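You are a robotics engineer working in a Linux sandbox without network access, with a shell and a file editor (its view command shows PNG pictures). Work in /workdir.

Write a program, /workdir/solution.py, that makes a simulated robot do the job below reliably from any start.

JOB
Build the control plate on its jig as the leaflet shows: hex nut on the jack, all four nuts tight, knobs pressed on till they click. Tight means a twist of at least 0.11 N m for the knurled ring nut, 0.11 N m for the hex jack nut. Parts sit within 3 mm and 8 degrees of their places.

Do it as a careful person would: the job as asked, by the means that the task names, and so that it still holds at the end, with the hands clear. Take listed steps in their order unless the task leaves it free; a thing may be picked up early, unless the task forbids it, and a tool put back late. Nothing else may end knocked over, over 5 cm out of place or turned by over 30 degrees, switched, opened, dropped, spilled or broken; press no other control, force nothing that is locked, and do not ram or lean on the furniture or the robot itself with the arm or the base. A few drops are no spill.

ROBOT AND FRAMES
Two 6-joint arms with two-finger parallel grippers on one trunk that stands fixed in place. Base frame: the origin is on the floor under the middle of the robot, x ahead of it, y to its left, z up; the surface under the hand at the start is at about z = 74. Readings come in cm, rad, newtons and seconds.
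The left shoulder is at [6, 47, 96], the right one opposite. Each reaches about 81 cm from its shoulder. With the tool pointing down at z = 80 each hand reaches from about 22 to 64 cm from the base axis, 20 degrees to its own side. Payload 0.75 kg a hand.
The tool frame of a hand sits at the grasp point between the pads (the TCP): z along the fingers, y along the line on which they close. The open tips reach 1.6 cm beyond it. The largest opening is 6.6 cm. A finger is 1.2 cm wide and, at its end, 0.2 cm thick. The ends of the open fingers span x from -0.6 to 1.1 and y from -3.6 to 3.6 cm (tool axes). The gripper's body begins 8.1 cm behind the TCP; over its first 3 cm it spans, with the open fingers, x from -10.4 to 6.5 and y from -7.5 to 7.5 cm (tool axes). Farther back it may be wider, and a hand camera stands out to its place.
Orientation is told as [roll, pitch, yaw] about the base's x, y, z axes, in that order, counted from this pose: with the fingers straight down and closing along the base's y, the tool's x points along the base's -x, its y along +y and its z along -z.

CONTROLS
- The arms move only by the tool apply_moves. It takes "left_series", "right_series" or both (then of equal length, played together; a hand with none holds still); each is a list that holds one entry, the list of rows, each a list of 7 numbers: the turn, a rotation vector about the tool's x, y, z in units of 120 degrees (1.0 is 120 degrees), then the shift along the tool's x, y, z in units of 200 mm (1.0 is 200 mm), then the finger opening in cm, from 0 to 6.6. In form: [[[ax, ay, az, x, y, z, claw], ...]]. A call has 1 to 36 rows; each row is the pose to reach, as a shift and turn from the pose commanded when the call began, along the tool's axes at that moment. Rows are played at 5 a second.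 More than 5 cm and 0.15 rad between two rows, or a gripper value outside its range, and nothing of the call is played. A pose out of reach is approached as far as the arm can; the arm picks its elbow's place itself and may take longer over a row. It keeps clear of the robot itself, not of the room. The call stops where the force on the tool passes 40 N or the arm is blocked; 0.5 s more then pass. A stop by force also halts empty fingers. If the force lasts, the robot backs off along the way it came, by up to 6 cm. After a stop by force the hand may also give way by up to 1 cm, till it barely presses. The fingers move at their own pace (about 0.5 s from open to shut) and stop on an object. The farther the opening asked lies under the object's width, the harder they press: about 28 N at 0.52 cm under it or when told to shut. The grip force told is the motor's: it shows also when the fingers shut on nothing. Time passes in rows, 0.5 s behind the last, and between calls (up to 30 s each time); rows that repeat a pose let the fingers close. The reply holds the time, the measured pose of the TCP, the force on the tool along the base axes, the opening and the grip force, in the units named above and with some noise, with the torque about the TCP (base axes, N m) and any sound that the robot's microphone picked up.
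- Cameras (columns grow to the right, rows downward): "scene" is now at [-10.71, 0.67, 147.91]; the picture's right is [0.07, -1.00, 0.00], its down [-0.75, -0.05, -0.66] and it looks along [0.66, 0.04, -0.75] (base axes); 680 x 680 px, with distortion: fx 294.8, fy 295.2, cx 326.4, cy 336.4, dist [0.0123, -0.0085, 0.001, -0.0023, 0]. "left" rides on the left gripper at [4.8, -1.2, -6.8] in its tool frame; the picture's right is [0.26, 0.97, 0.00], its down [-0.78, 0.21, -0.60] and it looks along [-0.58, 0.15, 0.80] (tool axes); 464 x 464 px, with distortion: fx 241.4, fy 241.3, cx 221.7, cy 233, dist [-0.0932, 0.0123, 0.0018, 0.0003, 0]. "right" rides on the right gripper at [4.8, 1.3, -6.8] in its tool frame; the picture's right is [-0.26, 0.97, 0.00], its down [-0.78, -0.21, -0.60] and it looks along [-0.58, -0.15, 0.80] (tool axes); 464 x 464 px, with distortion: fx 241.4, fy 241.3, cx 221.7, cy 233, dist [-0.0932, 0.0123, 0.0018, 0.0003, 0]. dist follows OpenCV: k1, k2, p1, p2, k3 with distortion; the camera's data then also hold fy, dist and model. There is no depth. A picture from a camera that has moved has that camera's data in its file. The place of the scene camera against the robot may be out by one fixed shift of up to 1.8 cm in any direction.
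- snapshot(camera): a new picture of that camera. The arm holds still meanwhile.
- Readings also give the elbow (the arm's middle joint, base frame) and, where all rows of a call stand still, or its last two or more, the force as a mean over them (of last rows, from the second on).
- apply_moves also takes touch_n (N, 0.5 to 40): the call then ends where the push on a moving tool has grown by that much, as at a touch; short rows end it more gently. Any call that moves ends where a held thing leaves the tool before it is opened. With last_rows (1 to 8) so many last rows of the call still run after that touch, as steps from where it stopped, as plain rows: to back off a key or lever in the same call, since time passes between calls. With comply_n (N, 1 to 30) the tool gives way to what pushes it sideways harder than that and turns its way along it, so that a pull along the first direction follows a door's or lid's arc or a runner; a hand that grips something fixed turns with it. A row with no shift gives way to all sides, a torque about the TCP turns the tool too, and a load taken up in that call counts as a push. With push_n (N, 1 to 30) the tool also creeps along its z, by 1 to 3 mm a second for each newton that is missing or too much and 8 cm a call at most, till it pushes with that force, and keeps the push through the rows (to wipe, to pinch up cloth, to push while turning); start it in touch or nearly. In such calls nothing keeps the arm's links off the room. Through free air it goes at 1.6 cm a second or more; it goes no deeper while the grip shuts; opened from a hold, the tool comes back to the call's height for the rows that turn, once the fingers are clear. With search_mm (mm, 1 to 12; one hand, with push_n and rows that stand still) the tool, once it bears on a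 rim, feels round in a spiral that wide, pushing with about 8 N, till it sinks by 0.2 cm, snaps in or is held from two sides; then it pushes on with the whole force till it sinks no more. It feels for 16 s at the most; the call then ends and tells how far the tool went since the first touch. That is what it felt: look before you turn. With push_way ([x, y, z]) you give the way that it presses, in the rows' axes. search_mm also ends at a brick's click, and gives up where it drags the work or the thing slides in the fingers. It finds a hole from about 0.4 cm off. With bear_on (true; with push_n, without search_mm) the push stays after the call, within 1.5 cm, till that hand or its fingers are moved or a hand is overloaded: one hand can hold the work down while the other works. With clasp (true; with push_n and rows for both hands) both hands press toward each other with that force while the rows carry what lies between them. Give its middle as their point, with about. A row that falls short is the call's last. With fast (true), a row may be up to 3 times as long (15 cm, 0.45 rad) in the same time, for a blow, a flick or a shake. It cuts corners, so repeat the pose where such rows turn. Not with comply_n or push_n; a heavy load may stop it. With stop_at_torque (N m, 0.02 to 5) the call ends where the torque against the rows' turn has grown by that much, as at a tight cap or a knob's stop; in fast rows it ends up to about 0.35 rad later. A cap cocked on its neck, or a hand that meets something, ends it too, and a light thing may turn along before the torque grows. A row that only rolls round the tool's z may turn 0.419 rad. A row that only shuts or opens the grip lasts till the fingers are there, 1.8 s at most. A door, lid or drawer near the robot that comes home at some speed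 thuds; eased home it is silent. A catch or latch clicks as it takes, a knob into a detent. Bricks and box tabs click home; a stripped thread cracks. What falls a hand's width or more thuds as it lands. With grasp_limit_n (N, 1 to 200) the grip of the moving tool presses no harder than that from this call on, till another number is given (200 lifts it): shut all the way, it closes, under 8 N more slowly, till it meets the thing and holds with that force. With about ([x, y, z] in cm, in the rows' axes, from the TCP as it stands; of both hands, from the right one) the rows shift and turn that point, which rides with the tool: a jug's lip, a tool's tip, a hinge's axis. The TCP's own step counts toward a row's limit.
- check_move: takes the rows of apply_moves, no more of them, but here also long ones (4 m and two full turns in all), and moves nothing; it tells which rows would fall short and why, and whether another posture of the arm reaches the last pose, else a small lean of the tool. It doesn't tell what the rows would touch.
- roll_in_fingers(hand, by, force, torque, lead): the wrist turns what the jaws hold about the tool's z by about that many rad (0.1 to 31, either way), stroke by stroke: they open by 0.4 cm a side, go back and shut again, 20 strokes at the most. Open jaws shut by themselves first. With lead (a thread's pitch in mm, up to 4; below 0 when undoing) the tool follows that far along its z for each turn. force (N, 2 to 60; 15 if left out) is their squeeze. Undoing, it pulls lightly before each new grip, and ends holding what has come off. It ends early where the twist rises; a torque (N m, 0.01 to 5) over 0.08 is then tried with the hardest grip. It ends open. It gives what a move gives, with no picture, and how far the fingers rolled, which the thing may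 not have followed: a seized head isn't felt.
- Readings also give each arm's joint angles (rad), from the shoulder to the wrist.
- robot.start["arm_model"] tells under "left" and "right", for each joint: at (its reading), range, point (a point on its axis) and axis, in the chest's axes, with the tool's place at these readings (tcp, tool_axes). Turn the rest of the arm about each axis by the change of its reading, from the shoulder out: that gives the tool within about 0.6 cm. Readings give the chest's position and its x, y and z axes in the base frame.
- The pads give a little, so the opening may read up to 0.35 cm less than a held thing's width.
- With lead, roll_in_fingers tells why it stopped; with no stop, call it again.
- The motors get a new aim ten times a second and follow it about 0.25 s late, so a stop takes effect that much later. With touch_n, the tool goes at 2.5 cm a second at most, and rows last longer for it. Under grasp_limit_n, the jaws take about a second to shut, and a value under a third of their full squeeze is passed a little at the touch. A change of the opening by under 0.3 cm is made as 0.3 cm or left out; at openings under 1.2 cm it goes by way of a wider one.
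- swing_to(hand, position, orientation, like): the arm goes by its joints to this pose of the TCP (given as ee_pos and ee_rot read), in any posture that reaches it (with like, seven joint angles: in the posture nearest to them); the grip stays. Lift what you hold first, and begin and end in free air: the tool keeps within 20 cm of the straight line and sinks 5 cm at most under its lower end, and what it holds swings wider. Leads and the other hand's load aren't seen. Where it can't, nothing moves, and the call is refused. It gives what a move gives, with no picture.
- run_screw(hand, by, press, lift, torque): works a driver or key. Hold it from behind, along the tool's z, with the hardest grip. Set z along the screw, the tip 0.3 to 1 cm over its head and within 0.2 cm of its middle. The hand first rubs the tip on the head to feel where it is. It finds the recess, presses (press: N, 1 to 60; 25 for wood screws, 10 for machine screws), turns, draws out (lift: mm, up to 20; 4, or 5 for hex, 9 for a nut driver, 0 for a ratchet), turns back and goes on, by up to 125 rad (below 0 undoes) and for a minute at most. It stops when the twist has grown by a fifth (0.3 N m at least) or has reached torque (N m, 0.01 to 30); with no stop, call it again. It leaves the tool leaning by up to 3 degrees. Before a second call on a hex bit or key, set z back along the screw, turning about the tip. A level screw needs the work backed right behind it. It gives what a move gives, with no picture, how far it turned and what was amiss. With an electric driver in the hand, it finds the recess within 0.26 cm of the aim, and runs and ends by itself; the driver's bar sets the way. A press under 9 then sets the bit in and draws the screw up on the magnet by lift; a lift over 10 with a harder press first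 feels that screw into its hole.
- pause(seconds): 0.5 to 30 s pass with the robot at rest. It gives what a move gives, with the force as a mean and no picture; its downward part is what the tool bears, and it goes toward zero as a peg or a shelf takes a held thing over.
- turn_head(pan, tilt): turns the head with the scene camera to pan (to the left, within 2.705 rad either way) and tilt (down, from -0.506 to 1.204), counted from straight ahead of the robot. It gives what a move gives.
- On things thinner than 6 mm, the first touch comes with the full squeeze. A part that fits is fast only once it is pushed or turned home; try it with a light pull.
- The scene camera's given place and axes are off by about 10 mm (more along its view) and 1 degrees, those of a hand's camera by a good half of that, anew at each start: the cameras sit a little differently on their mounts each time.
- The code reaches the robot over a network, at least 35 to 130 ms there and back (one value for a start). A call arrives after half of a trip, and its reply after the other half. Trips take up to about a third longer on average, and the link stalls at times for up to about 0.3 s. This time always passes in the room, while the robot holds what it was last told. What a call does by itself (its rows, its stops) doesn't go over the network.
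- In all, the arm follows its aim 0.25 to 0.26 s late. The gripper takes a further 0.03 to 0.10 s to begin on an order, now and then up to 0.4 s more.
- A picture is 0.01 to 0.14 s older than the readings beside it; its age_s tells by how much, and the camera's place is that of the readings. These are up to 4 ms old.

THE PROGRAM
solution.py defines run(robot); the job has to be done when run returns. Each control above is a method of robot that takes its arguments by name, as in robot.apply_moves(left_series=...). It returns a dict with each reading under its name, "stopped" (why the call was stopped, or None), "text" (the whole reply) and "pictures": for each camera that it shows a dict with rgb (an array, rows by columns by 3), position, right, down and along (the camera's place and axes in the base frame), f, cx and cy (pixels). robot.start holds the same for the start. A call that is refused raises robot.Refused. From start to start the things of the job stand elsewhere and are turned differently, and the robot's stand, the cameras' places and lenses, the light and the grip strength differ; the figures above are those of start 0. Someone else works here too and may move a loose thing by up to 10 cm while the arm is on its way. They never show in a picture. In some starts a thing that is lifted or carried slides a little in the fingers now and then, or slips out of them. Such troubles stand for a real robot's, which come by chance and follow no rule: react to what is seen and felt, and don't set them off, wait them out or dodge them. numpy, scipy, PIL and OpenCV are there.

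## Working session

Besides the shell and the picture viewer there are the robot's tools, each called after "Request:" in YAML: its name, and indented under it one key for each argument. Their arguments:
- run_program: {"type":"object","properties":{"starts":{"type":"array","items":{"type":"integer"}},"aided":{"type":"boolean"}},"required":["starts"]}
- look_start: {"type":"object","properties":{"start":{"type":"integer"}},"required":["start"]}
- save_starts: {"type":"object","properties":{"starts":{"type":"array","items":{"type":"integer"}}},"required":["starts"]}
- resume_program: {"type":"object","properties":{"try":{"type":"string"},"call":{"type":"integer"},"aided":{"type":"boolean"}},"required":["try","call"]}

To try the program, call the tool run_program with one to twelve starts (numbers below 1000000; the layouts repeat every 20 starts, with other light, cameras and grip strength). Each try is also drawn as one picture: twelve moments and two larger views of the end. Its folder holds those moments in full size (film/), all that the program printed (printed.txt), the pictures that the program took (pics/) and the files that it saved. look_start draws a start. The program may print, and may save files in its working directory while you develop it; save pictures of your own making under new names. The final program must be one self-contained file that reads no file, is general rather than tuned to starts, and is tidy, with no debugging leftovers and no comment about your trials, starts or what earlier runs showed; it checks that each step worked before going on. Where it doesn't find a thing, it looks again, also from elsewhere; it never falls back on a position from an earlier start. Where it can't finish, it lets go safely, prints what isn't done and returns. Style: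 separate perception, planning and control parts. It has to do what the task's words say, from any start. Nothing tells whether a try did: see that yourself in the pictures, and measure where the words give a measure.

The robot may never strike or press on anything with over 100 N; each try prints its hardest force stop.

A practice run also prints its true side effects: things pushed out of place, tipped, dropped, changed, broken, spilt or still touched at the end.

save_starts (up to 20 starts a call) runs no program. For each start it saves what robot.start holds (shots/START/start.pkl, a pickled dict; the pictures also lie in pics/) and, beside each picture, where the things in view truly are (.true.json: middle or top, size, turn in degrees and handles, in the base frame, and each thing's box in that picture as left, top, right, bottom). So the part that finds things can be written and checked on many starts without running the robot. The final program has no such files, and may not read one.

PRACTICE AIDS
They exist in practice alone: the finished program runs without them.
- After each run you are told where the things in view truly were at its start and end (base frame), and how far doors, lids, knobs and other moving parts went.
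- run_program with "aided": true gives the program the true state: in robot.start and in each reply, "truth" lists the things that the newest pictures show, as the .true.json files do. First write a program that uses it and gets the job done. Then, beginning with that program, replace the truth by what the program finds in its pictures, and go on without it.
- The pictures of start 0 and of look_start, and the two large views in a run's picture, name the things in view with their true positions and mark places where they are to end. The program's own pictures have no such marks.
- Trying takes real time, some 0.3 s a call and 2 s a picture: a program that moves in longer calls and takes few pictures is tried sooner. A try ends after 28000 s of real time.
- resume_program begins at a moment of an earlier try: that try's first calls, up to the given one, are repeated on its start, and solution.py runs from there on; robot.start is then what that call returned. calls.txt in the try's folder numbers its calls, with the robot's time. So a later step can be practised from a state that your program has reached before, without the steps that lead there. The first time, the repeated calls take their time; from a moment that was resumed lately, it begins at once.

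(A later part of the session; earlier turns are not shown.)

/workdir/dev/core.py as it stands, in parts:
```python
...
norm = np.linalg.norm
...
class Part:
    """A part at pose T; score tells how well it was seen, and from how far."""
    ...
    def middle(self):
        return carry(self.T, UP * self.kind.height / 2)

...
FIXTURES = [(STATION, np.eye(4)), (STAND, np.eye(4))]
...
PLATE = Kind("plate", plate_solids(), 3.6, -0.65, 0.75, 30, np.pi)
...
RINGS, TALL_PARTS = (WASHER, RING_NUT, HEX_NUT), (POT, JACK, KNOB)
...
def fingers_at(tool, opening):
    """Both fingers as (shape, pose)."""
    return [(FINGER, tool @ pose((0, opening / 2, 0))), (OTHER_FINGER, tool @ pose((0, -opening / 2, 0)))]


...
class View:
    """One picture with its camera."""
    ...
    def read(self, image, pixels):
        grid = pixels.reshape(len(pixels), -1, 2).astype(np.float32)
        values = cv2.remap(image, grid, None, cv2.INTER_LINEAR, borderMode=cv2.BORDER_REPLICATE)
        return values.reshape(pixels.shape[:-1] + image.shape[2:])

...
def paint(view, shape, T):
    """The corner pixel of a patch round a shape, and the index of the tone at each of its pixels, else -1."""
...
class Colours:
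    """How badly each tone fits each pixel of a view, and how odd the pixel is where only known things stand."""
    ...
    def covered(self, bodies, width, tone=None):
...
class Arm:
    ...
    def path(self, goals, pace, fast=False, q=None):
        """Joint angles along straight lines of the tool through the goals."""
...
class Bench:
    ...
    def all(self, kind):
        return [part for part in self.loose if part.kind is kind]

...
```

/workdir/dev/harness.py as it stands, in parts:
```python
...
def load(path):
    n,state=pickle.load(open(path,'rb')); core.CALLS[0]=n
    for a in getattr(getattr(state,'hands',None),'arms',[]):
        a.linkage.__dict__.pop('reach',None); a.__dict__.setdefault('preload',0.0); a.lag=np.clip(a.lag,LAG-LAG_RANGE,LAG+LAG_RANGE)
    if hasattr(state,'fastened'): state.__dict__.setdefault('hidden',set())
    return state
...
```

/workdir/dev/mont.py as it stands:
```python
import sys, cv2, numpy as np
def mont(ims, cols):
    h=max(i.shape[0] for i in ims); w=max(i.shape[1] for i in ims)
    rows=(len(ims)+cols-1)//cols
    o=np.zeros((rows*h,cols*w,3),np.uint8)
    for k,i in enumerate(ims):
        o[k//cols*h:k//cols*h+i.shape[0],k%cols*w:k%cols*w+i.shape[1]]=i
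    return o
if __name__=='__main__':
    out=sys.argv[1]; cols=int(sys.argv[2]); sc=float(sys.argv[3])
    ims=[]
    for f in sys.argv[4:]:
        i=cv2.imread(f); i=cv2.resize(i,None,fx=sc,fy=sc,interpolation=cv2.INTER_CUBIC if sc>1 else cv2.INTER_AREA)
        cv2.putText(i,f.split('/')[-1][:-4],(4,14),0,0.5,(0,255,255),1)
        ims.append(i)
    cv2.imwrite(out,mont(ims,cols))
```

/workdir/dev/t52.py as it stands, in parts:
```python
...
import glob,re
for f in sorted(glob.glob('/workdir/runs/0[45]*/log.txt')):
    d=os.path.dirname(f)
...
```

```bash
cd /workdir; cat > dev/t60.py <<'E'
from harness import *
import re,sys
from mont import mont
KINDS={k.name:k for k in RINGS+TALL_PARTS+(PLATE,)}
def view_of(d):
    T=d['T']; rgb=cv2.imdecode(d['png'],1)
    v=View(dict(rgb=rgb,f=d['focal'][0],fy=d['focal'][1],cx=d['centre'][0],cy=d['centre'][1],dist=d['lens'],right=T[:3,0],down=T[:3,1],along=T[:3,2],position=T[:3,3]))
    v.tool,v.opening=d['tool'],d['opening']; v.screens=fingers_at(v.tool,v.opening); return v
def stats(c,part,bodies):
    corner,patch=paint(c.view,*part.body)
    px=np.argwhere(patch>=0)[:,::-1]+corner; tones=patch[patch>=0].astype(int)
    ok=((px>=0)&(px<c.view.size)).all(1); px,tones=px[ok],tones[ok]
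    ok=c.clear[px[:,1],px[:,0]]; px,tones=px[ok],tones[ok]
    inside=np.median(c.misfit[tones,px[:,1],px[:,0]]) if len(px) else np.nan
    scale=c.view.focal[0]/norm(part.middle-c.view.eye)
    ring=c.covered([part.body],2*int(0.9*scale)+1)&~c.covered([part.body],2*int(0.25*scale)+1)&c.clear
    return inside, np.median(c.odd[ring]) if ring.any() else np.nan, np.median(c.misfit.min(0)[ring]) if ring.any() else np.nan
if __name__=='__main__':
  ims=[]
  for f in sorted(glob.glob('/workdir/runs/*/v*_fallen0.pkl')):
    n=int(f.split('/')[-1][1:5]); log=open(os.path.dirname(f)+'/log.txt').read()
    m=re.findall(r'\[%d\] fallen (\D+) (-?[\d.]+) (-?[\d.]+)'%n,log)
    if not m: continue
    name,share,score=m[-1]; share,score=float(share),float(score)
    try: ds=[pickle.load(open(f.replace('fallen0','fallen%d'%k),'rb')) for k in range(3)]
    except Exception as e: continue
    part=Part(KINDS[name],ds[0]['parts'][0][1])
    if share<0.6 or score<part.kind.outline+0.05: continue
    bodies=FIXTURES+[(KINDS[k].shape,T) for k,T in ds[0]['bodies']+ds[0]['loose'] if not (k==name and norm(T[:3,3]-part.T[:3,3])<2.5)]
    S=np.array([stats(Colours(view_of(d),bodies),part,bodies) for d in ds])
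    print(f[14:-12],name,share,score,part.middle.round(1),'in',S[:,0].round(1),'ring odd',S[:,1].round(1),'ring any',S[:,2].round(1))
E
cd dev; python3 t60.py 2>&1 | tail -120
```

```text
037_start147/v0554 washer 0.986 0.667 [ 3.7 -7.2  0.6] in [0.8 1.2 1.2] ring odd [0.1 0.1 0.2] ring any [0.4 0.6 0.6]
037_start147/v0561 washer 0.99 0.699 [ 3.7 -7.2  0.6] in [0.8 1.2 1.1] ring odd [0.1 0.2 0.3] ring any [0.4 0.7 0.5]
037_start147/v0579 washer 0.995 0.686 [ 3.7 -7.2  0.6] in [0.8 1.2 1.1] ring odd [0.1 0.1 0.2] ring any [0.4 0.7 0.5]
037_start147/v0596 washer 0.989 0.713 [ 3.7 -7.2  0.6] in [0.8 1.2 1.1] ring odd [0.1 0.1 0.2] ring any [0.4 0.6 0.5]
037_start147/v0616 washer 0.989 0.673 [ 3.7 -7.2  0.6] in [0.8 1.2 1.1] ring odd [0.1 0.1 0.2] ring any [0.4 0.6 0.5]
037_start147/v0637 washer 0.993 0.685 [ 3.7 -7.2  0.6] in [0.8 1.2 1.2] ring odd [0.1 0.1 0.2] ring any [0.4 0.6 0.5]
037_start147/v0656 washer 0.998 0.71 [ 3.7 -7.2  0.6] in [0.8 1.2 1.1] ring odd [0.1 0.1 0.2] ring any [0.4 0.6 0.5]
038_start150/v0463 washer 0.839 0.654 [0.6 5.9 4.1] in [1.3 1.  1.3] ring odd [0.  0.  0.8] ring any [0.5 0.6 1.5]
038_start150/v0470 washer 0.804 0.614 [0.6 5.9 4.1] in [1.1 1.  1.2] ring odd [0.1 0.  0.7] ring any [0.6 0.7 1.4]
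039_start155/v0209 jack 0.991 0.624 [-0.5 -6.3  2.3] in [1.3 1.5 1.5] ring odd [0.6 0.8 1. ] ring any [1.1 0.8 1.5]
039_start155/v0216 jack 0.983 0.654 [-0.5 -6.3  2.3] in [1.3 1.5 1.4] ring odd [0.5 0.8 0.9] ring any [1.1 0.9 1.5]
040_start147/v0553 washer 0.991 0.688 [ 3.7 -7.2  0.6] in [0.8 1.2 1.1] ring odd [0.1 0.2 0.3] ring any [0.4 0.7 0.5]
040_start147/v0584 washer 0.994 0.733 [ 3.8 -7.1  0.6] in [0.7 1.1 1.2] ring odd [0.1 0.1 0.2] ring any [0.4 0.6 0.4]
040_start147/v0614 washer 0.997 0.723 [ 3.9 -7.   0.6] in [0.8 1.1 1.3] ring odd [0.1 0.1 0.2] ring any [0.4 0.6 0.5]
040_start147/v0636 washer 1.0 0.757 [ 6.2 -4.8  0.1] in [0.9 1.2 1. ] ring odd [0.1 0.1 0. ] ring any [0.1 0.1 0. ]
041_start166/v0656 washer 0.955 0.746 [ 2.7 -5.8  1.7] in [2.8 0.7 1.7] ring odd [0.  0.6 0.9] ring any [0.1 1.1 1.4]
041_start166/v0663 washer 0.955 0.708 [ 2.7 -5.8  1.6] in [2.7 0.7 1.5] ring odd [0.  0.6 1. ] ring any [0.2 1.1 1.4]
041_start167/v0312 washer 1.0 0.731 [ -2.9 -17.6   0.6] in [1.1 0.8 1. ] ring odd [0.  0.1 0.1] ring any [0.  0.1 0.1]
041_start169/v0208 jack 0.999 0.641 [-0.  -5.9  2.4] in [1.6 1.7 1.8] ring odd [0.2 0.7 0.8] ring any [0.5 0.7 1.1]
041_start169/v0215 jack 0.999 0.641 [-0.  -5.9  2.4] in [1.6 1.7 1.8] ring odd [0.2 0.8 0.8] ring any [0.5 0.7 1. ]
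041_start169/v0447 washer 1.0 0.727 [  3.6 -16.6   0.6] in [1.  1.1 1.1] ring odd [0.1 0.1 0.1] ring any [0.1 0.1 0.1]
041_start171/v0188 jack 1.0 0.651 [-0.  -6.7  2.3] in [1.6 1.8 1.4] ring odd [0.4 0.8 0.9] ring any [0.7 1.  1.4]
041_start171/v0195 jack 1.0 0.663 [-0.  -6.7  2.3] in [1.6 1.7 1.4] ring odd [0.4 0.9 0.9] ring any [0.8 1.1 1.3]
045_start182/v0326 washer 1.0 0.664 [  9.8 -17.6   0.5] in [1.4 1.2 1.1] ring odd [0.  0.  0.1] ring any [0.  0.  0.1]
045_start193/v0782 washer 1.0 0.815 [ 2.6 -5.6  1.3] in [1.4 1.2 1.2] ring odd [0.  0.8 0.5] ring any [0.5 1.2 1.1]
045_start193/v0789 washer 1.0 0.832 [ 2.6 -5.7  1.4] in [1.3 1.3 1.2] ring odd [0.  0.8 0.3] ring any [0.5 1.2 1. ]
052_start216/v0258 washer 1.0 0.805 [ -3.2 -17.3   0.6] in [0.9 0.8 0.8] ring odd [0.1 0.1 0.1] ring any [0.1 0.1 0.1]
052_start216/v0292 washer 1.0 0.789 [ -3.5 -17.2   0.6] in [0.9 0.7 0.9] ring odd [0.1 0.  0.1] ring any [0.1 0.  0.1]
052_start222/v0386 washer 1.0 0.701 [  9.9 -17.4   0.6] in [1.4 0.9 0.7] ring odd [0.1 0.  0.1] ring any [0.1 0.  0.1]
052_start222/v0413 washer 1.0 0.702 [ 10.  -17.4   0.6] in [1.4 0.9 0.9] ring odd [0.1 0.  0.1] ring any [0.1 0.  0.1]
052_start222/v0441 washer 1.0 0.699 [  9.7 -17.1   0.6] in [1.3 0.9 0.8] ring odd [0.1 0.  0.1] ring any [0.1 0.  0.1]
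053_start100/v0095 jack 0.965 0.706 [ -5.5 -11.3   0.8] in [0.7 0.8 1.2] ring odd [0.1 0.1 0.1] ring any [0.1 0.1 0.1]
053_start100/v0102 jack 0.964 0.703 [ -5.5 -11.3   0.7] in [0.7 0.8 1.2] ring odd [0.1 0.1 0.1] ring any [0.1 0.1 0.2]
053_start100/v0147 jack 0.939 0.783 [-16.6  -8.7   0.8] in [0.9 0.5 0.9] ring odd [0.1 0.1 0.1] ring any [0.1 0.1 0.1]
053_start100/v0154 jack 0.945 0.756 [-16.6  -8.7   0.8] in [0.9 0.5 1. ] ring odd [0.1 0.1 0.1] ring any [0.1 0.1 0.1]
053_start100/v0180 jack 0.936 0.771 [-16.5  -8.8   0.9] in [0.8 0.5 0.9] ring odd [0.1 0.1 0.1] ring any [0.1 0.1 0.1]
053_start100/v0187 jack 0.941 0.784 [-16.6  -8.8   0.8] in [0.8 0.5 1. ] ring odd [0.1 0.1 0.1] ring any [0.1 0.1 0.1]
053_start100/v0210 jack 0.936 0.742 [-15.7  -9.1   0.9] in [0.7 0.5 1. ] ring odd [0.1 0.1 0.1] ring any [0.1 0.1 0.1]
053_start100/v0217 jack 0.935 0.775 [-15.7  -9.1   0.8] in [0.8 0.5 1. ] ring odd [0.1 0.1 0.1] ring any [0.1 0.1 0.1]
053_start100/v0258 jack 0.929 0.762 [-13.8  -8.3   0.7] in [1.4 0.6 1. ] ring odd [0.1 0.1 0.1] ring any [0.1 0.1 0.1]
053_start100/v0265 jack 0.931 0.772 [-13.8  -8.3   0.8] in [1.4 0.7 1.1] ring odd [0.1 0.1 0.1] ring any [0.1 0.1 0.1]
053_start100/v0309 jack 0.93 0.744 [-16.2   2.6   0.8] in [0.5 0.4 0.7] ring odd [0.1 0.  0.1] ring any [0.1 0.  0.1]
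053_start100/v0316 jack 0.933 0.744 [-16.2   2.6   0.7] in [0.5 0.5 0.7] ring odd [0.1 0.  0.1] ring any [0.1 0.  0.1]
053_start100/v0339 jack 0.935 0.739 [-15.    6.    0.8] in [0.5 0.5 0.6] ring odd [0. 0. 0.] ring any [0. 0. 0.]
053_start100/v0346 jack 0.935 0.749 [-15.    6.    0.8] in [0.5 0.5 0.7] ring odd [0.1 0.  0. ] ring any [0.1 0.  0. ]
053_start100/v0392 jack 0.954 0.755 [-14.4 -10.    0.8] in [0.8 0.6 1. ] ring odd [0.1 0.1 0.1] ring any [0.1 0.1 0.1]
053_start100/v0399 jack 0.951 0.78 [-14.4 -10.    0.8] in [0.9 0.7 1. ] ring odd [0.1 0.1 0.1] ring any [0.1 0.1 0.1]
053_start100/v0444 jack 0.942 0.793 [-14.  -10.    0.8] in [0.7 0.8 1.2] ring odd [0.  0.1 0.1] ring any [0.  0.1 0.1]
053_start100/v0453 jack 0.945 0.769 [-14.  -10.    0.8] in [1.4 0.7 1. ] ring odd [0.1 0.1 0.1] ring any [0.1 0.1 0.1]
053_start100/v0497 jack 0.948 0.766 [-14.3  -9.3   0.8] in [0.7 0.7 0.9] ring odd [0.1 0.1 0.1] ring any [0.1 0.1 0.1]
053_start100/v0504 jack 0.953 0.772 [-14.3  -9.3   0.8] in [0.8 0.7 1. ] ring odd [0.1 0.1 0.1] ring any [0.1 0.1 0.1]
053_start100/v0541 jack 0.946 0.771 [-13.8 -10.1   0.7] in [1.3 0.6 1. ] ring odd [0.1 0.1 0.1] ring any [0.1 0.1 0.1]
053_start103/v0091 jack 0.923 0.725 [-5.5  0.9  0.8] in [1.6 0.9 1.1] ring odd [0.1 0.1 0.1] ring any [0.1 0.1 0.1]
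053_start103/v0098 jack 0.928 0.706 [-5.5  0.9  0.7] in [1.4 0.8 1. ] ring odd [0.1 0.1 0.1] ring any [0.1 0.1 0.1]
053_start103/v0138 jack 0.922 0.763 [-8.2 -0.7  0.7] in [0.9 0.5 1.3] ring odd [0.  0.1 0.1] ring any [0.  0.1 0.1]
053_start103/v0145 jack 0.921 0.749 [-8.2 -0.7  0.7] in [1.  0.5 1.2] ring odd [0.  0.1 0.1] ring any [0.  0.1 0.1]
053_start103/v0184 jack 0.912 0.728 [-10.    0.4   1.5] in [0.9 0.6 0.8] ring odd [0.1 0.1 0.1] ring any [0.1 0.1 0.1]
053_start110/v0133 knob 0.893 0.695 [ 6.  15.5  0.8] in [0.2 0.3 0.8] ring odd [0.  0.1 0.1] ring any [0.  0.1 0.1]
053_start115/v0101 jack 0.934 0.683 [-5.  21.9  0.8] in [1.6 1.  0.7] ring odd [0.1 0.  0. ] ring any [0.1 0.  0. ]
053_start115/v0108 jack 0.939 0.674 [-5.  21.9  0.8] in [1.3 0.9 0.8] ring odd [0.1 0.1 0. ] ring any [0.1 0.1 0. ]
053_start115/v0148 jack 0.911 0.69 [-11.4  20.8   1.5] in [1.1 0.5 0.8] ring odd [0. 0. 0.] ring any [0. 0. 0.]
054_start231/v0190 jack 1.0 0.615 [ 0.  -6.7  2.3] in [1.8 1.7 1.6] ring odd [0.4 0.9 0.7] ring any [0.7 1.4 1.3]
054_start231/v0197 jack 1.0 0.63 [ 0.  -6.7  2.3] in [1.7 1.8 1.6] ring odd [0.4 0.9 0.7] ring any [0.7 1.3 1.2]
054_start232/v0586 washer 0.939 0.744 [-0.7 -6.2  3.7] in [1.3 1.2 1.1] ring odd [0.1 0.2 0.8] ring any [0.8 0.8 1.4]
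054_start232/v0593 washer 0.93 0.719 [-0.7 -6.2  3.7] in [1.3 1.2 1.2] ring odd [0.2 0.2 0.7] ring any [0.8 0.8 1.4]
054_start236/v0251 washer 0.99 0.698 [ -2.4 -18.1   0.6] in [1.  1.1 1.1] ring odd [0.1 0.1 0.2] ring any [0.1 0.1 0.2]
```

```bash
cd /workdir && ls && cmp solution.py final.py && cmp solution.py old/final058.py && wc solution.py && cat dev/t60.py && cat src/4_find.py
```

```text
dev
final.py
old
pics
runs
shots
solution.py
src
start0
v
  2522  15063 123912 solution.py
from harness import *
import re,sys
from mont import mont
KINDS={k.name:k for k in RINGS+TALL_PARTS+(PLATE,)}
def view_of(d):
    T=d['T']; rgb=cv2.imdecode(d['png'],1)
    v=View(dict(rgb=rgb,f=d['focal'][0],fy=d['focal'][1],cx=d['centre'][0],cy=d['centre'][1],dist=d['lens'],right=T[:3,0],down=T[:3,1],along=T[:3,2],position=T[:3,3]))
    v.tool,v.opening=d['tool'],d['opening']; v.screens=fingers_at(v.tool,v.opening); return v
def stats(c,part,bodies):
    corner,patch=paint(c.view,*part.body)
    px=np.argwhere(patch>=0)[:,::-1]+corner; tones=patch[patch>=0].astype(int)
    ok=((px>=0)&(px<c.view.size)).all(1); px,tones=px[ok],tones[ok]
    ok=c.clear[px[:,1],px[:,0]]; px,tones=px[ok],tones[ok]
    inside=np.median(c.misfit[tones,px[:,1],px[:,0]]) if len(px) else np.nan
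    scale=c.view.focal[0]/norm(part.middle-c.view.eye)
    ring=c.covered([part.body],2*int(0.9*scale)+1)&~c.covered([part.body],2*int(0.25*scale)+1)&c.clear
    return inside, np.median(c.odd[ring]) if ring.any() else np.nan, np.median(c.misfit.min(0)[ring]) if ring.any() else np.nan
if __name__=='__main__':
  ims=[]
  for f in sorted(glob.glob('/workdir/runs/*/v*_fallen0.pkl')):
    n=int(f.split('/')[-1][1:5]); log=open(os.path.dirname(f)+'/log.txt').read()
    m=re.findall(r'\[%d\] fallen (\D+) (-?[\d.]+) (-?[\d.]+)'%n,log)
    if not m: continue
    name,share,score=m[-1]; share,score=float(share),float(score)
    try: ds=[pickle.load(open(f.replace('fallen0','fallen%d'%k),'rb')) for k in range(3)]
    except Exception as e: continue
    part=Part(KINDS[name],ds[0]['parts'][0][1])
    if share<0.6 or score<part.kind.outline+0.05: continue
    bodies=FIXTURES+[(KINDS[k].shape,T) for k,T in ds[0]['bodies']+ds[0]['loose'] if not (k==name and norm(T[:3,3]-part.T[:3,3])<2.5)]
    S=np.array([stats(Colours(view_of(d),bodies),part,bodies) for d in ds])
    print(f[14:-12],name,share,score,part.middle.round(1),'in',S[:,0].round(1),'ring odd',S[:,1].round(1),'ring any',S[:,2].round(1))


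# ============================================================ perception: finding the station and the parts

def colour_cues(rgb):
    """Logarithms of brightness, redness and blueness."""
    r, g, b = np.moveaxis(np.log(rgb + 6), -1, 0)
    return np.stack([(r + g + b) / 3, r - g, b - g], -1)


def best_oblong(values, cell, half_size, yaws):
    """Where on a grid an oblong holds the highest values against its rim: contrast, index and turn."""
    span = np.arange(-int(16 / cell), int(16 / cell) + 1) * cell
    grid, found = np.stack(np.broadcast_arrays(span[:, None], span, 0), -1), []
    for yaw in yaws:
        outside = (abs(grid @ turn(UP * yaw))[..., :2] - half_size).max(-1)
        inside, rim = outside < 0, (outside > 0.8) & (outside < 3)
        scores = cv2.filter2D(values, -1, (inside / inside.sum() - 2 * rim / rim.sum()).astype(np.float32))
        found.append((scores.max(), np.unravel_index(scores.argmax(), scores.shape), yaw))
    return max(found)


def find_station(view):
    """Rough pose of the work frame from a picture whose camera is given in the base frame, or None."""
    x, y = np.arange(15, 85, 0.25), np.arange(-55, 55, 0.25)
    points = np.stack(np.broadcast_arrays(x[:, None], y, BENCH_HEIGHT + 1.2), -1)
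    pixels = view.pixels(points)
    light, red, blue = np.moveaxis(colour_cues(view.read(view.soft, pixels)), -1, 0)
    inside = ((pixels > 0) & (pixels < view.size)).all(-1)
    bench = inside & (red - blue > 0.3) & (light > np.percentile(light, 50))
    if bench.sum() < 2000:
        return None
    darker, redder = np.median(light[bench]) - light, red - np.median(red[bench])
    walnut = (np.clip(redder / 0.15, 0, 1) * np.clip(darker / 0.3, 0, 1) * inside).astype(np.float32)
    contrast, index, yaw = best_oblong(walnut, 0.25, (3.5, 11.5), deg(np.arange(-40, 41, 4)))
    if contrast < 0.35:
        return None
    found = upright(points[index] - UP * 1.2, yaw)
    return fit_shape([view], STATION, found, loose(0.7, 0.01, 0.001, 0.05), found[:3, 3], reaches=(3, 3) + FINE).T


# The colour cues of each material against the bench: lit, shaded and, if it shines, glinting.
TONES = {"wood": ((0, 0, 0), (-0.4, 0.01, -0.02)),
         "walnut": ((-0.55, 0.22, 0.12), (-1.2, 0.26, 0.05)),
         "steel": ((0.15, -0.17, 0.31), (-0.25, -0.09, 0.17)),
         "cream": ((0.33, -0.14, 0.22), (-0.25, -0.04, 0.07)),
         "black": ((-0.9, -0.07, 0.16), (-1.3, 0.07, -0.05), (-0.55, -0.16, 0.3)),
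         "orange": ((-0.37, 0.27, -0.05), (-0.9, 0.3, -0.15)),
         "brass": ((-0.18, 0.01, -0.25), (-0.5, 0.1, -0.45), (0.15, -0.07, -0.18), (0.35, -0.17, 0.03))}
TONE_NAMES = list(TONES)
CUE_SCALE = np.float32([0.3, 0.06, 0.08])


def paint(view, shape, T):
    """The corner pixel of a patch round a shape, and the index of the tone at each of its pixels, else -1."""
    pixels = view.pixels(carry(T, shape.corners))
    corner = np.clip(pixels.min(0) - 1, -40, view.size).astype(int)
    size = np.clip(pixels.max(0) + 2, corner + 1, view.size + 40).astype(int) - corner
    patch = np.full(size[::-1], -1, np.int8)
    eye = carry(inverse(T), view.eye)
    for solid in sorted(shape.solids, key=lambda s: -norm(s.middle - eye)):
        mask = fill(patch.shape, view.pixels(carry(T, solid.corners)) - corner)
        if len(shape.solids) == 1 and solid.rims:
            rims = [fill(patch.shape, view.pixels(carry(T, rim)) - corner) for rim, _ in solid.rims]
            mask &= np.sum(rims, axis=0) < 2
        patch[mask] = TONE_NAMES.index(solid.tone)
    return corner, patch


class Colours:
    """How badly each tone fits each pixel of a view, and how odd the pixel is where only known things stand."""

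    def __init__(self, view, bodies):
        self.view, cues = view, colour_cues(view.soft)
        self.size = cues.shape[:2]
        self.clear = ~self.covered(view.screens, 9)
        bench = self.clear & (cues[..., 1] - cues[..., 2] > 0.3) & (cues[..., 0] > np.percentile(cues[..., 0], 45))
        middle = np.median(cues[bench], axis=0) if bench.any() else cues.mean((0, 1))
        local = middle.astype(np.float32)
        for reach in ((0.7, 0.16, 0.1), (0.5, 0.06, 0.06)):
            weight = (self.clear & (abs(cues - local) < reach).all(-1)).astype(np.float32)[..., None]
            sums = np.dstack([cues * weight, weight])
            small = cv2.GaussianBlur(cv2.resize(sums, None, None, 0.125, 0.125, cv2.INTER_AREA), (0, 0), 2.5)
            local = cv2.resize(np.float32((small[..., :3] + 0.01 * middle) / (small[..., 3:] + 0.01)), self.size[::-1])
        cues = (cues - local) / CUE_SCALE
        self.misfit = np.array([np.log1p(np.min([((cues - np.float32(t) / CUE_SCALE) ** 2).sum(-1) for t in tones], 0))
                                for tones in TONES.values()])
        self.clear[[0, -1]] = self.clear[:, [0, -1]] = False
        self.misfit *= self.clear
        self.odd = self.misfit[0].copy()
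        self.expect([*bodies, (SCREW_HEADS, np.eye(4))])

    def covered(self, bodies, width, tone=None):
        mask = np.zeros(self.size, np.uint8)
        for shape, T in bodies:
            for solid in shape.solids:
                corners = carry(T, solid.corners)
                if tone in (None, solid.tone):
                    along = np.vstack([corners, carry(T, solid.points[::4])])
                    along = along[(along - self.view.eye) @ self.view.T[:3, 2] > 1]
                    if len(along) > 2:
                        mask |= fill(self.size, self.view.pixels(along))
        return cv2.dilate(mask, np.ones((width, width), np.uint8)) > 0

    def expect(self, bodies):
        """Count the colours of these bodies as nothing odd."""
        for tone in {solid.tone for shape, _ in bodies for solid in shape.solids} - {"wood"}:
            mask = self.covered(bodies, 5, tone)
            self.odd[mask] = np.minimum(self.odd[mask], np.maximum(self.misfit[TONE_NAMES.index(tone)][mask] - 0.7, 0))

    def spots(self, centre, reach, z):
        """Pixels of odd blobs of a small part's size round a place, the oddest first."""
        span = np.arange(-reach - 2, reach + 2, 0.2)
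        points = np.stack(np.broadcast_arrays(centre[0] + span[:, None], centre[1] + span, z), -1)
        pixels = self.view.pixels(points)
        odd = self.view.read(np.minimum(self.odd, 3), pixels)
        blob = cv2.GaussianBlur(odd, (0, 0), 2.5) - cv2.GaussianBlur(odd, (0, 0), 7)
        peaks = (blob == cv2.dilate(blob, np.ones((9, 9), np.uint8))) & (blob > 0.3)
        peaks &= ((pixels > 8) & (pixels < self.view.size - 8)).all(-1) & (norm(points - self.view.eye, axis=-1) < 46)
        peaks &= (norm(points[..., :2] - centre[:2], axis=-1) < reach) & on_bench(points)
        peaks &= cv2.GaussianBlur(odd, (0, 0), 10) < 1.35
        return pixels[peaks][np.argsort(-blob[peaks])][:24]

    def match(self, shape, T, radius):
        """The pose at the same height that explains most oddness: oddness explained, share explained, pose."""
        corner, patch = paint(self.view, shape, T)
        pivot = carry(T, shape.middle)
        scale = self.view.focal[0] / norm(pivot - self.view.eye)
        rim = int(0.35 * scale + 1.5)
        patch = np.pad(patch, rim, constant_values=-1)
        near = cv2.dilate((patch >= 0).astype(np.uint8), np.ones((2 * rim + 1,) * 2, np.uint8)) > 0
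        stride = max(1, int(0.17 * scale + 0.5))
        rows, columns = np.array(np.nonzero(near[::stride, ::stride])) * stride
        tones, rows, columns = patch[rows, columns], rows + corner[1] - rim, columns + corner[0] - rim
        if (tones >= 0).sum() < 6:
            return 0.0, 0.0, T
        grid = np.arange(-int(radius * scale / stride), int(radius * scale / stride) + 1) * stride
        shifts = np.stack(np.meshgrid(grid, grid), -1).reshape(-1, 2)
        index = np.clip(rows + shifts[:, 1:], 0, self.size[0] - 1) * self.size[1] \
            + np.clip(columns + shifts[:, :1], 0, self.size[1] - 1)
        inside = index[:, tones >= 0]
        gain = (self.odd.take(inside) - self.misfit.take(inside + tones[tones >= 0].astype(int) * self.odd.size)).sum(1)
        best = gain.argmax()
        odd = self.odd.take(index[best]).sum() + 0.2 * len(tones)
        moved = self.view.ground((self.view.pixels(pivot) + shifts[best])[None], pivot[2])[0]
        return gain[best] * (stride / scale) ** 2, gain[best] / odd, shifted(T, moved - pivot)

    def vouch(self, part, others):
        """Where a part would change the colour: the share of that area that has its colour, and the area."""
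        corner, patch = paint(self.view, *part.body)
        scale = self.view.focal[0] / norm(part.middle - self.view.eye)
        stride = max(1, int(np.sqrt((patch >= 0).sum() / 500)))
        pixels = np.argwhere(patch[::stride, ::stride] >= 0)[:, ::-1] * stride + corner
        pixels = pixels[((pixels >= 0) & (pixels < self.view.size)).all(1)]
        pixels = pixels[self.clear[pixels[:, 1], pixels[:, 0]]]
        if not len(pixels):
            return 0.0, 0.0
        ends = self.view.eye + 80 * self.view.rays(pixels)
        with_it, without = (first_tones(self.view.eye, ends, bodies) for bodies in (others + [part.body], others))
        columns, rows = pixels.T
        votes = (self.misfit[with_it, rows, columns] < self.misfit[without, rows, columns])[with_it != without]
        return votes.sum() / max(1, len(votes)), len(votes) * (stride / scale) ** 2


def first_tones(eye, ends, bodies):
    """The index of the tone that is met first on each way from the eye to an end."""
    nearest, tones = np.full(len(ends), np.inf), np.zeros(len(ends), int)
    for shape, T in bodies:
        back = inverse(T)
        for solid, entry in zip(shape.solids, shape.entries(carry(back, eye), carry(back, ends))):
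            tones[entry < nearest] = TONE_NAMES.index(solid.tone)
            nearest = np.minimum(nearest, entry)
    return tones


def on_bench(points):
    return (points[..., 0] > BENCH[0]) & (points[..., 0] < BENCH[1])


class Supports:
    """The level tops on which a loose part may rest."""

    def __init__(self, bodies):
        self.relief = Relief(bodies)
        heights, counts = np.unique(self.relief.grid.round(2), return_counts=True)
        self.levels = [float(z) for z in heights[counts * Relief.CELL ** 2 > 12]]

    def bears(self, point, z):
        return (abs(self.relief.at(point + level(circle(0.7, sides=8), 0)) - z) < 0.03).sum() >= 3

    def admits(self, shape, T):
        """Whether a shape has room in this pose."""
        points = carry(T, shape.middle + (np.vstack([shape.corners, shape.middle]) - shape.middle) * [0.65, 0.65, 1])
        return (points[:, 2] > self.relief.at(points) - 0.3).all()


def best_rests(colours, supports, pixel, kind):
    """The matches of the ways in which a part of a kind may rest at a pixel."""
    view, shape, matches = colours.view, kind.shape, []
    for z in supports.levels:
        point = view.ground(pixel[None], z + shape.middle[2])[0]
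        if not supports.bears(point, z):
            continue
        tries = [colours.match(shape, upright(point, yaw) @ pose(-shape.middle), 1.1)
                 for yaw in np.arange(0, kind.period or 0.1, deg(45))]
        tries.sort(key=lambda match: -match[0])
        for best in tries[:2]:
            if kind.period and best[1] > 0 and best[0] > 0.7 * tries[0][0]:
                pivot = carry(best[2], shape.middle)
                best = max([best] + [colours.match(shape, twist(np.r_[0, 0, 0, UP * yaw], pivot) @ best[2], 0.35)
                                     for yaw in deg([-15, 15])], key=lambda match: match[0])
            if supports.admits(shape, best[2]):
                matches.append(best)
        if kind is JACK:
            matches.append(colours.match(shape, tries[0][2] @ upright((0, 0, 0), np.pi / 2), 0.35))
    if kind in RINGS:
        point = view.ground(pixel[None], PEG_TOP)[0]
        peg = min(PEGS, key=lambda p: norm(p - point))
        if norm(peg - point) < 2.5:
            for rest, period in ((np.eye(4), kind.period), (LEANING, 2 * np.pi)):
                poses = [upright(peg, yaw) @ rest for yaw in np.arange(0, period or 0.1, deg(15))]
                poses = [T for T in poses if norm(view.ground(pixel[None], T[2, 3])[0] - T[:3, 3]) < 1.2]
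                matches += sorted((colours.match(shape, T, 0.2) for T in poses), key=lambda match: -match[0])[:1]
    return matches


def refit(view, part, spread, others=(), reaches=WIDE, swing=0.0, shift=0):
    """A part fitted to the edges in a view, sought up to shift pixels away and turned by up to swing."""
    shape = part.kind.shape
    start = swing_onto(view, shape, part.T, shift, others=others) if shift else None
    fit = fit_shape([view], shape, part.T, spread, part.middle, others, reaches, start)
    index = view.visible(shape, fit.T, others) if swing and part.kind.period else ()
    if len(index) > 6:
        def crispness(T):
            _, pixels, normals, weight = view.trace(shape, T, index)
            return view.crispness(pixels, normals) @ weight

        yaw = max(np.arange(-swing, swing + 0.01, 0.03), key=lambda yaw: crispness(fit.T @ upright((0, 0, 0), yaw)))
        if abs(yaw) > 0.025:
            start = fit.T @ upright((0, 0, 0), yaw)
            turned = part.T @ upright((0, 0, 0), yaw_of(inverse(part.T) @ start))
            rival = fit_shape([view], shape, turned, spread, part.middle, others, start=start)
            fit = rival if rival.score > fit.score else fit
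    return Part(part.kind, fit.T, fit.score, norm(fit.T[:3, 3] - view.eye))


def settled(relief, T):
    """The pose in which the plate rests on a relief when it is lowered from a pose."""
    points = carry(T, PLATE_FACE)[:, :2]
    planes = ConvexHull(np.vstack([level(points, relief.at(points)), level(points, -1)])).equations
    planes = planes[planes[:, 2] > 0.3]
    heights = -(planes[:, :2] @ T[:2, 3] + planes[:, 3]) / planes[:, 2]
    return pose([*T[:2, 3], heights.min()], turn(np.cross(UP, planes[heights.argmin(), :3])) @ turn(UP * yaw_of(T)))


def find_plate(view, centre, reach, bodies):
    """The plate, in a list, if a view shows it loose round a place."""
    colours, parts = Colours(view, bodies), []
    reliefs = Relief(), Relief(FIXTURES), Relief(bodies)        # it may have pushed loose things aside
    steel = np.clip(colours.odd - colours.misfit[TONE_NAMES.index("steel")], 0, 1)
    span = np.arange(-reach - 10, reach + 10, 0.3)
    for z in (0.4, 1.9, 4):
        points = np.stack(np.broadcast_arrays(centre[0] + span[:, None], centre[1] + span, z), -1)
        values = view.read(steel, view.pixels(points)) * on_bench(points + 2 * X_AXIS)
        contrast, index, yaw = best_oblong(values, 0.3, (1.7, 9.0), deg(np.arange(-90, 90, 4)))
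        for relief in reliefs * int(contrast > 0.25):
            part = Part(PLATE, upright(points[index], yaw))
            for _ in range(2):
                rest = settled(relief, part.T)
                rest[:3, 3] = view.ground(view.pixels(part.T[:3, 3])[None], rest[2, 3])[0]
                part = refit(view, Part(PLATE, rest), loose(0.4, 0.15, 0.06, 0.04), bodies, (6, 5) + WIDE, shift=10)
            parts.append(part)
    note('plate', [(p.T[:3, 3].round(1).tolist(), round(np.degrees(tilt_of(p.T))), round(float(p.score), 2)) for p in sorted(parts, key=lambda p: -p.score)[:4]])
    parts = [part for part in parts if part.score > 0.66 and on_bench(part.middle)]
    return sorted(parts, key=lambda part: -part.score)[:1]


def find_parts(view, kinds, centre, reach, bodies):
    """The loose parts of some kinds that a view shows round a place, beside the known bodies."""
    colours, supports, parts = Colours(view, bodies), Supports(bodies), []
    for pixel in colours.spots(centre, reach, 1.0):
        x, y = np.rint(pixel).astype(int)
        half = int(view.focal[0] / norm(view.ground(pixel[None], 1.0) - view.eye)) + 1
        if colours.odd[max(y - half, 0):y + half, max(x - half, 0):x + half].mean() < 0.35:
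            continue
        matches = [(gain, Part(kind, T)) for kind in kinds
                   for gain, share, T in best_rests(colours, supports, pixel, kind) if share > 0.1]
        matches.sort(key=lambda match: -match[0])
        fits = []
        for gain, part in matches[:4]:
            if gain >= 0.6 * matches[0][0]:
                tilt = 0.002 if tilt_of(part.T) < 0.01 else 0.08
                others = bodies + [other.body for other in parts]
                part = refit(view, part, loose(0.25, 0.01 + tilt, tilt, 0.2), others, (3, 2) + FINE, 0.42)
                gain, share, _ = colours.match(*part.body, 0)
                if gain > 0 and (part.T[2, 3] > 0.8 or supports.admits(*part.body)):
                    fits.append((gain * part.score ** 2, share, part))
        if fits:
            _, share, part = max(fits, key=lambda fit: fit[0])
            in_view = view.sees(carry(part.T, part.kind.shape.corners[::2]), margin=0.1).mean()
            least = 0.47 if part.kind is not KNOB else KNOB.outline if share > 0.37 else 0.53
            if part.score > least and (share + part.score) * in_view > 0.6:
                parts.append(part)
                colours.expect([part.body])
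    return parts


def odd_places(views, kind, centre, reach, bodies):
    """Points round a place where several views show a kind's colours that no known body explains, the best first."""
    span, heights = np.arange(-reach, reach + 0.01, 0.3), np.array([0.2, 0.55, 0.9, 1.3])
    grid = np.stack(np.broadcast_arrays(centre[0] + span[:, None], centre[1] + span, 0), -1).reshape(-1, 3)
    grid = grid[on_bench(grid)]
    points = (grid[:, None] + UP * (Relief(bodies).at(grid)[:, None] + heights)[..., None]).reshape(-1, 3)
    tone, values = TONE_NAMES.index(kind.shape.solids[0].tone), []
    for view in views:
        colours, blur = Colours(view, bodies), 0.35 * view.focal[0] / norm(centre - view.eye)
        evidence = cv2.GaussianBlur(np.clip(colours.odd - colours.misfit[tone], 0, 1), (0, 0), blur)
        values.append(view.read(evidence, view.pixels(points).reshape(len(grid), -1, 2)).ravel())
    likely = np.sort(values, axis=0)[-2] > 0.1
    points, values = points[likely], np.array(values)[:, likely]
    seen = np.array([view.sees(points, bodies, 0.3) for view in views])
    scores = np.exp((np.log(values + 0.02) * seen).sum(0) / np.maximum(seen.sum(0), 1)) * (seen.sum(0) > 1)
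    places = []
    while len(places) < 3 and scores.max(initial=0) > 0.15:
        places.append(points[scores.argmax()])
        note('odd', kind.name, places[-1], scores.max())
        scores[norm(points - places[-1], axis=1) < 2] = 0
    return places


@functools.cache
def attitudes(kind):
    """All the ways round in which a kind of part looks different, coarsely."""
    return [turn(UP * heading) @ turn(Y_AXIS * tilt) @ turn(UP * spin)
            for tilt in deg(np.arange(0, 91 if kind in RINGS else 181, 22.5))
            for heading in np.linspace(0, 2 * np.pi, 1 + int(14 * np.sin(tilt)), endpoint=False)
            for spin in np.arange(0, kind.period or 0.1, deg(30 if kind is HEX_NUT else 45))]


def find_fallen(views, kind, point, bodies):
    """The part that several views show at a point, whichever way up it lies, or None."""
    shape, core, palettes = kind.shape, kind.core, [Colours(view, bodies) for view in views]

    def placed(R):
        matches = [colours.match(shape, pose(point - R @ core, R), 0.8) for colours in palettes]
        sights = [unit(carry(T, core) - view.eye) for view, (_, _, T) in zip(views, matches)]
        across = [np.eye(3) - np.outer(sight, sight) for sight in sights]
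        middle = np.linalg.solve(sum(across) + 0.05 * np.eye(3),
                                 sum(A @ view.eye for A, view in zip(across, views)) + 0.05 * point)
        return sum(gain for gain, _, _ in matches), Part(kind, pose(middle - R @ core, R))

    def fitted(part, doubt, reaches):
        fit = fit_shape(views, shape, part.T, loose(doubt, doubt, 0.15, 0.15), carry(part.T, core), bodies, reaches)
        points = carry(fit.T, shape.points[::2])
        heights = np.min([points[:, 2]] + [other.distance(carry(inverse(T), points)) for other, T in bodies], axis=0)
        part = Part(kind, fit.T, fit.score * (heights > -0.15).mean())
        shares, areas = np.array([colours.vouch(part, bodies) for colours in palettes]).T
        return part.score + shares @ areas / max(areas.sum(), 1.0), part

    def best(count, rated):
        return [part for _, part in sorted(rated, key=lambda pair: -pair[0])[:count]]

    parts = best(40, map(placed, attitudes(kind)))
    parts = best(8, (fitted(part, 0.3, (8, 6, 5, 4, 3, 2)) for part in parts))
    rating, part = max((fitted(part, 0.15, WIDE) for part in parts), key=lambda pair: pair[0])
    note('fallen', kind.name, rating - part.score, part.score, part.middle, np.degrees(tilt_of(part.T)))
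    SHOW(views[0], [part], 'fallen0'); SHOW(views[1], [part], 'fallen1'); SHOW(views[2], [part], 'fallen2')
    if rating - part.score < 0.6 or part.score < kind.outline + 0.05:
        return None
    if kind in RINGS and part.T[2, 2] < 0:
        part.T = part.T @ twist(np.r_[0, 0, 0, X_AXIS * np.pi], core)
    part.fallen = True
    return part
```

```bash
cd /workdir && cat dev/ends.py && python3 dev/ends.py 058 242 243 244 245 246 247
```

```text
import sys,glob,cv2,numpy as np,re
run=sys.argv[1]; starts=sys.argv[2:]
rows=[]
for s in starts:
    fs=sorted([f for f in glob.glob(f'/workdir/runs/{run}_start{s}/pics/*.png') if 'scene' not in f],key=lambda f:int(re.search(r'(\d+)_',f.split('/')[-1]).group(1)))[-4:]
    row=[cv2.resize(cv2.imread(f),(348,348),interpolation=cv2.INTER_AREA) for f in fs]
    cv2.putText(row[0],s,(4,22),0,.7,(0,255,255),2); rows.append(np.hstack(row))
cv2.imwrite('/workdir/v/m.png',np.vstack(rows))
```

```bash
cd /workdir && python3 dev/ends.py 058 242 243 244 245 && cp v/m.png v/m1.png && python3 dev/ends.py 058 246 247 248 250 && cp v/m.png v/m2.png && python3 dev/ends.py 058 251 252 253 && cp v/m.png v/m3.png
```

```text
(no output)
```

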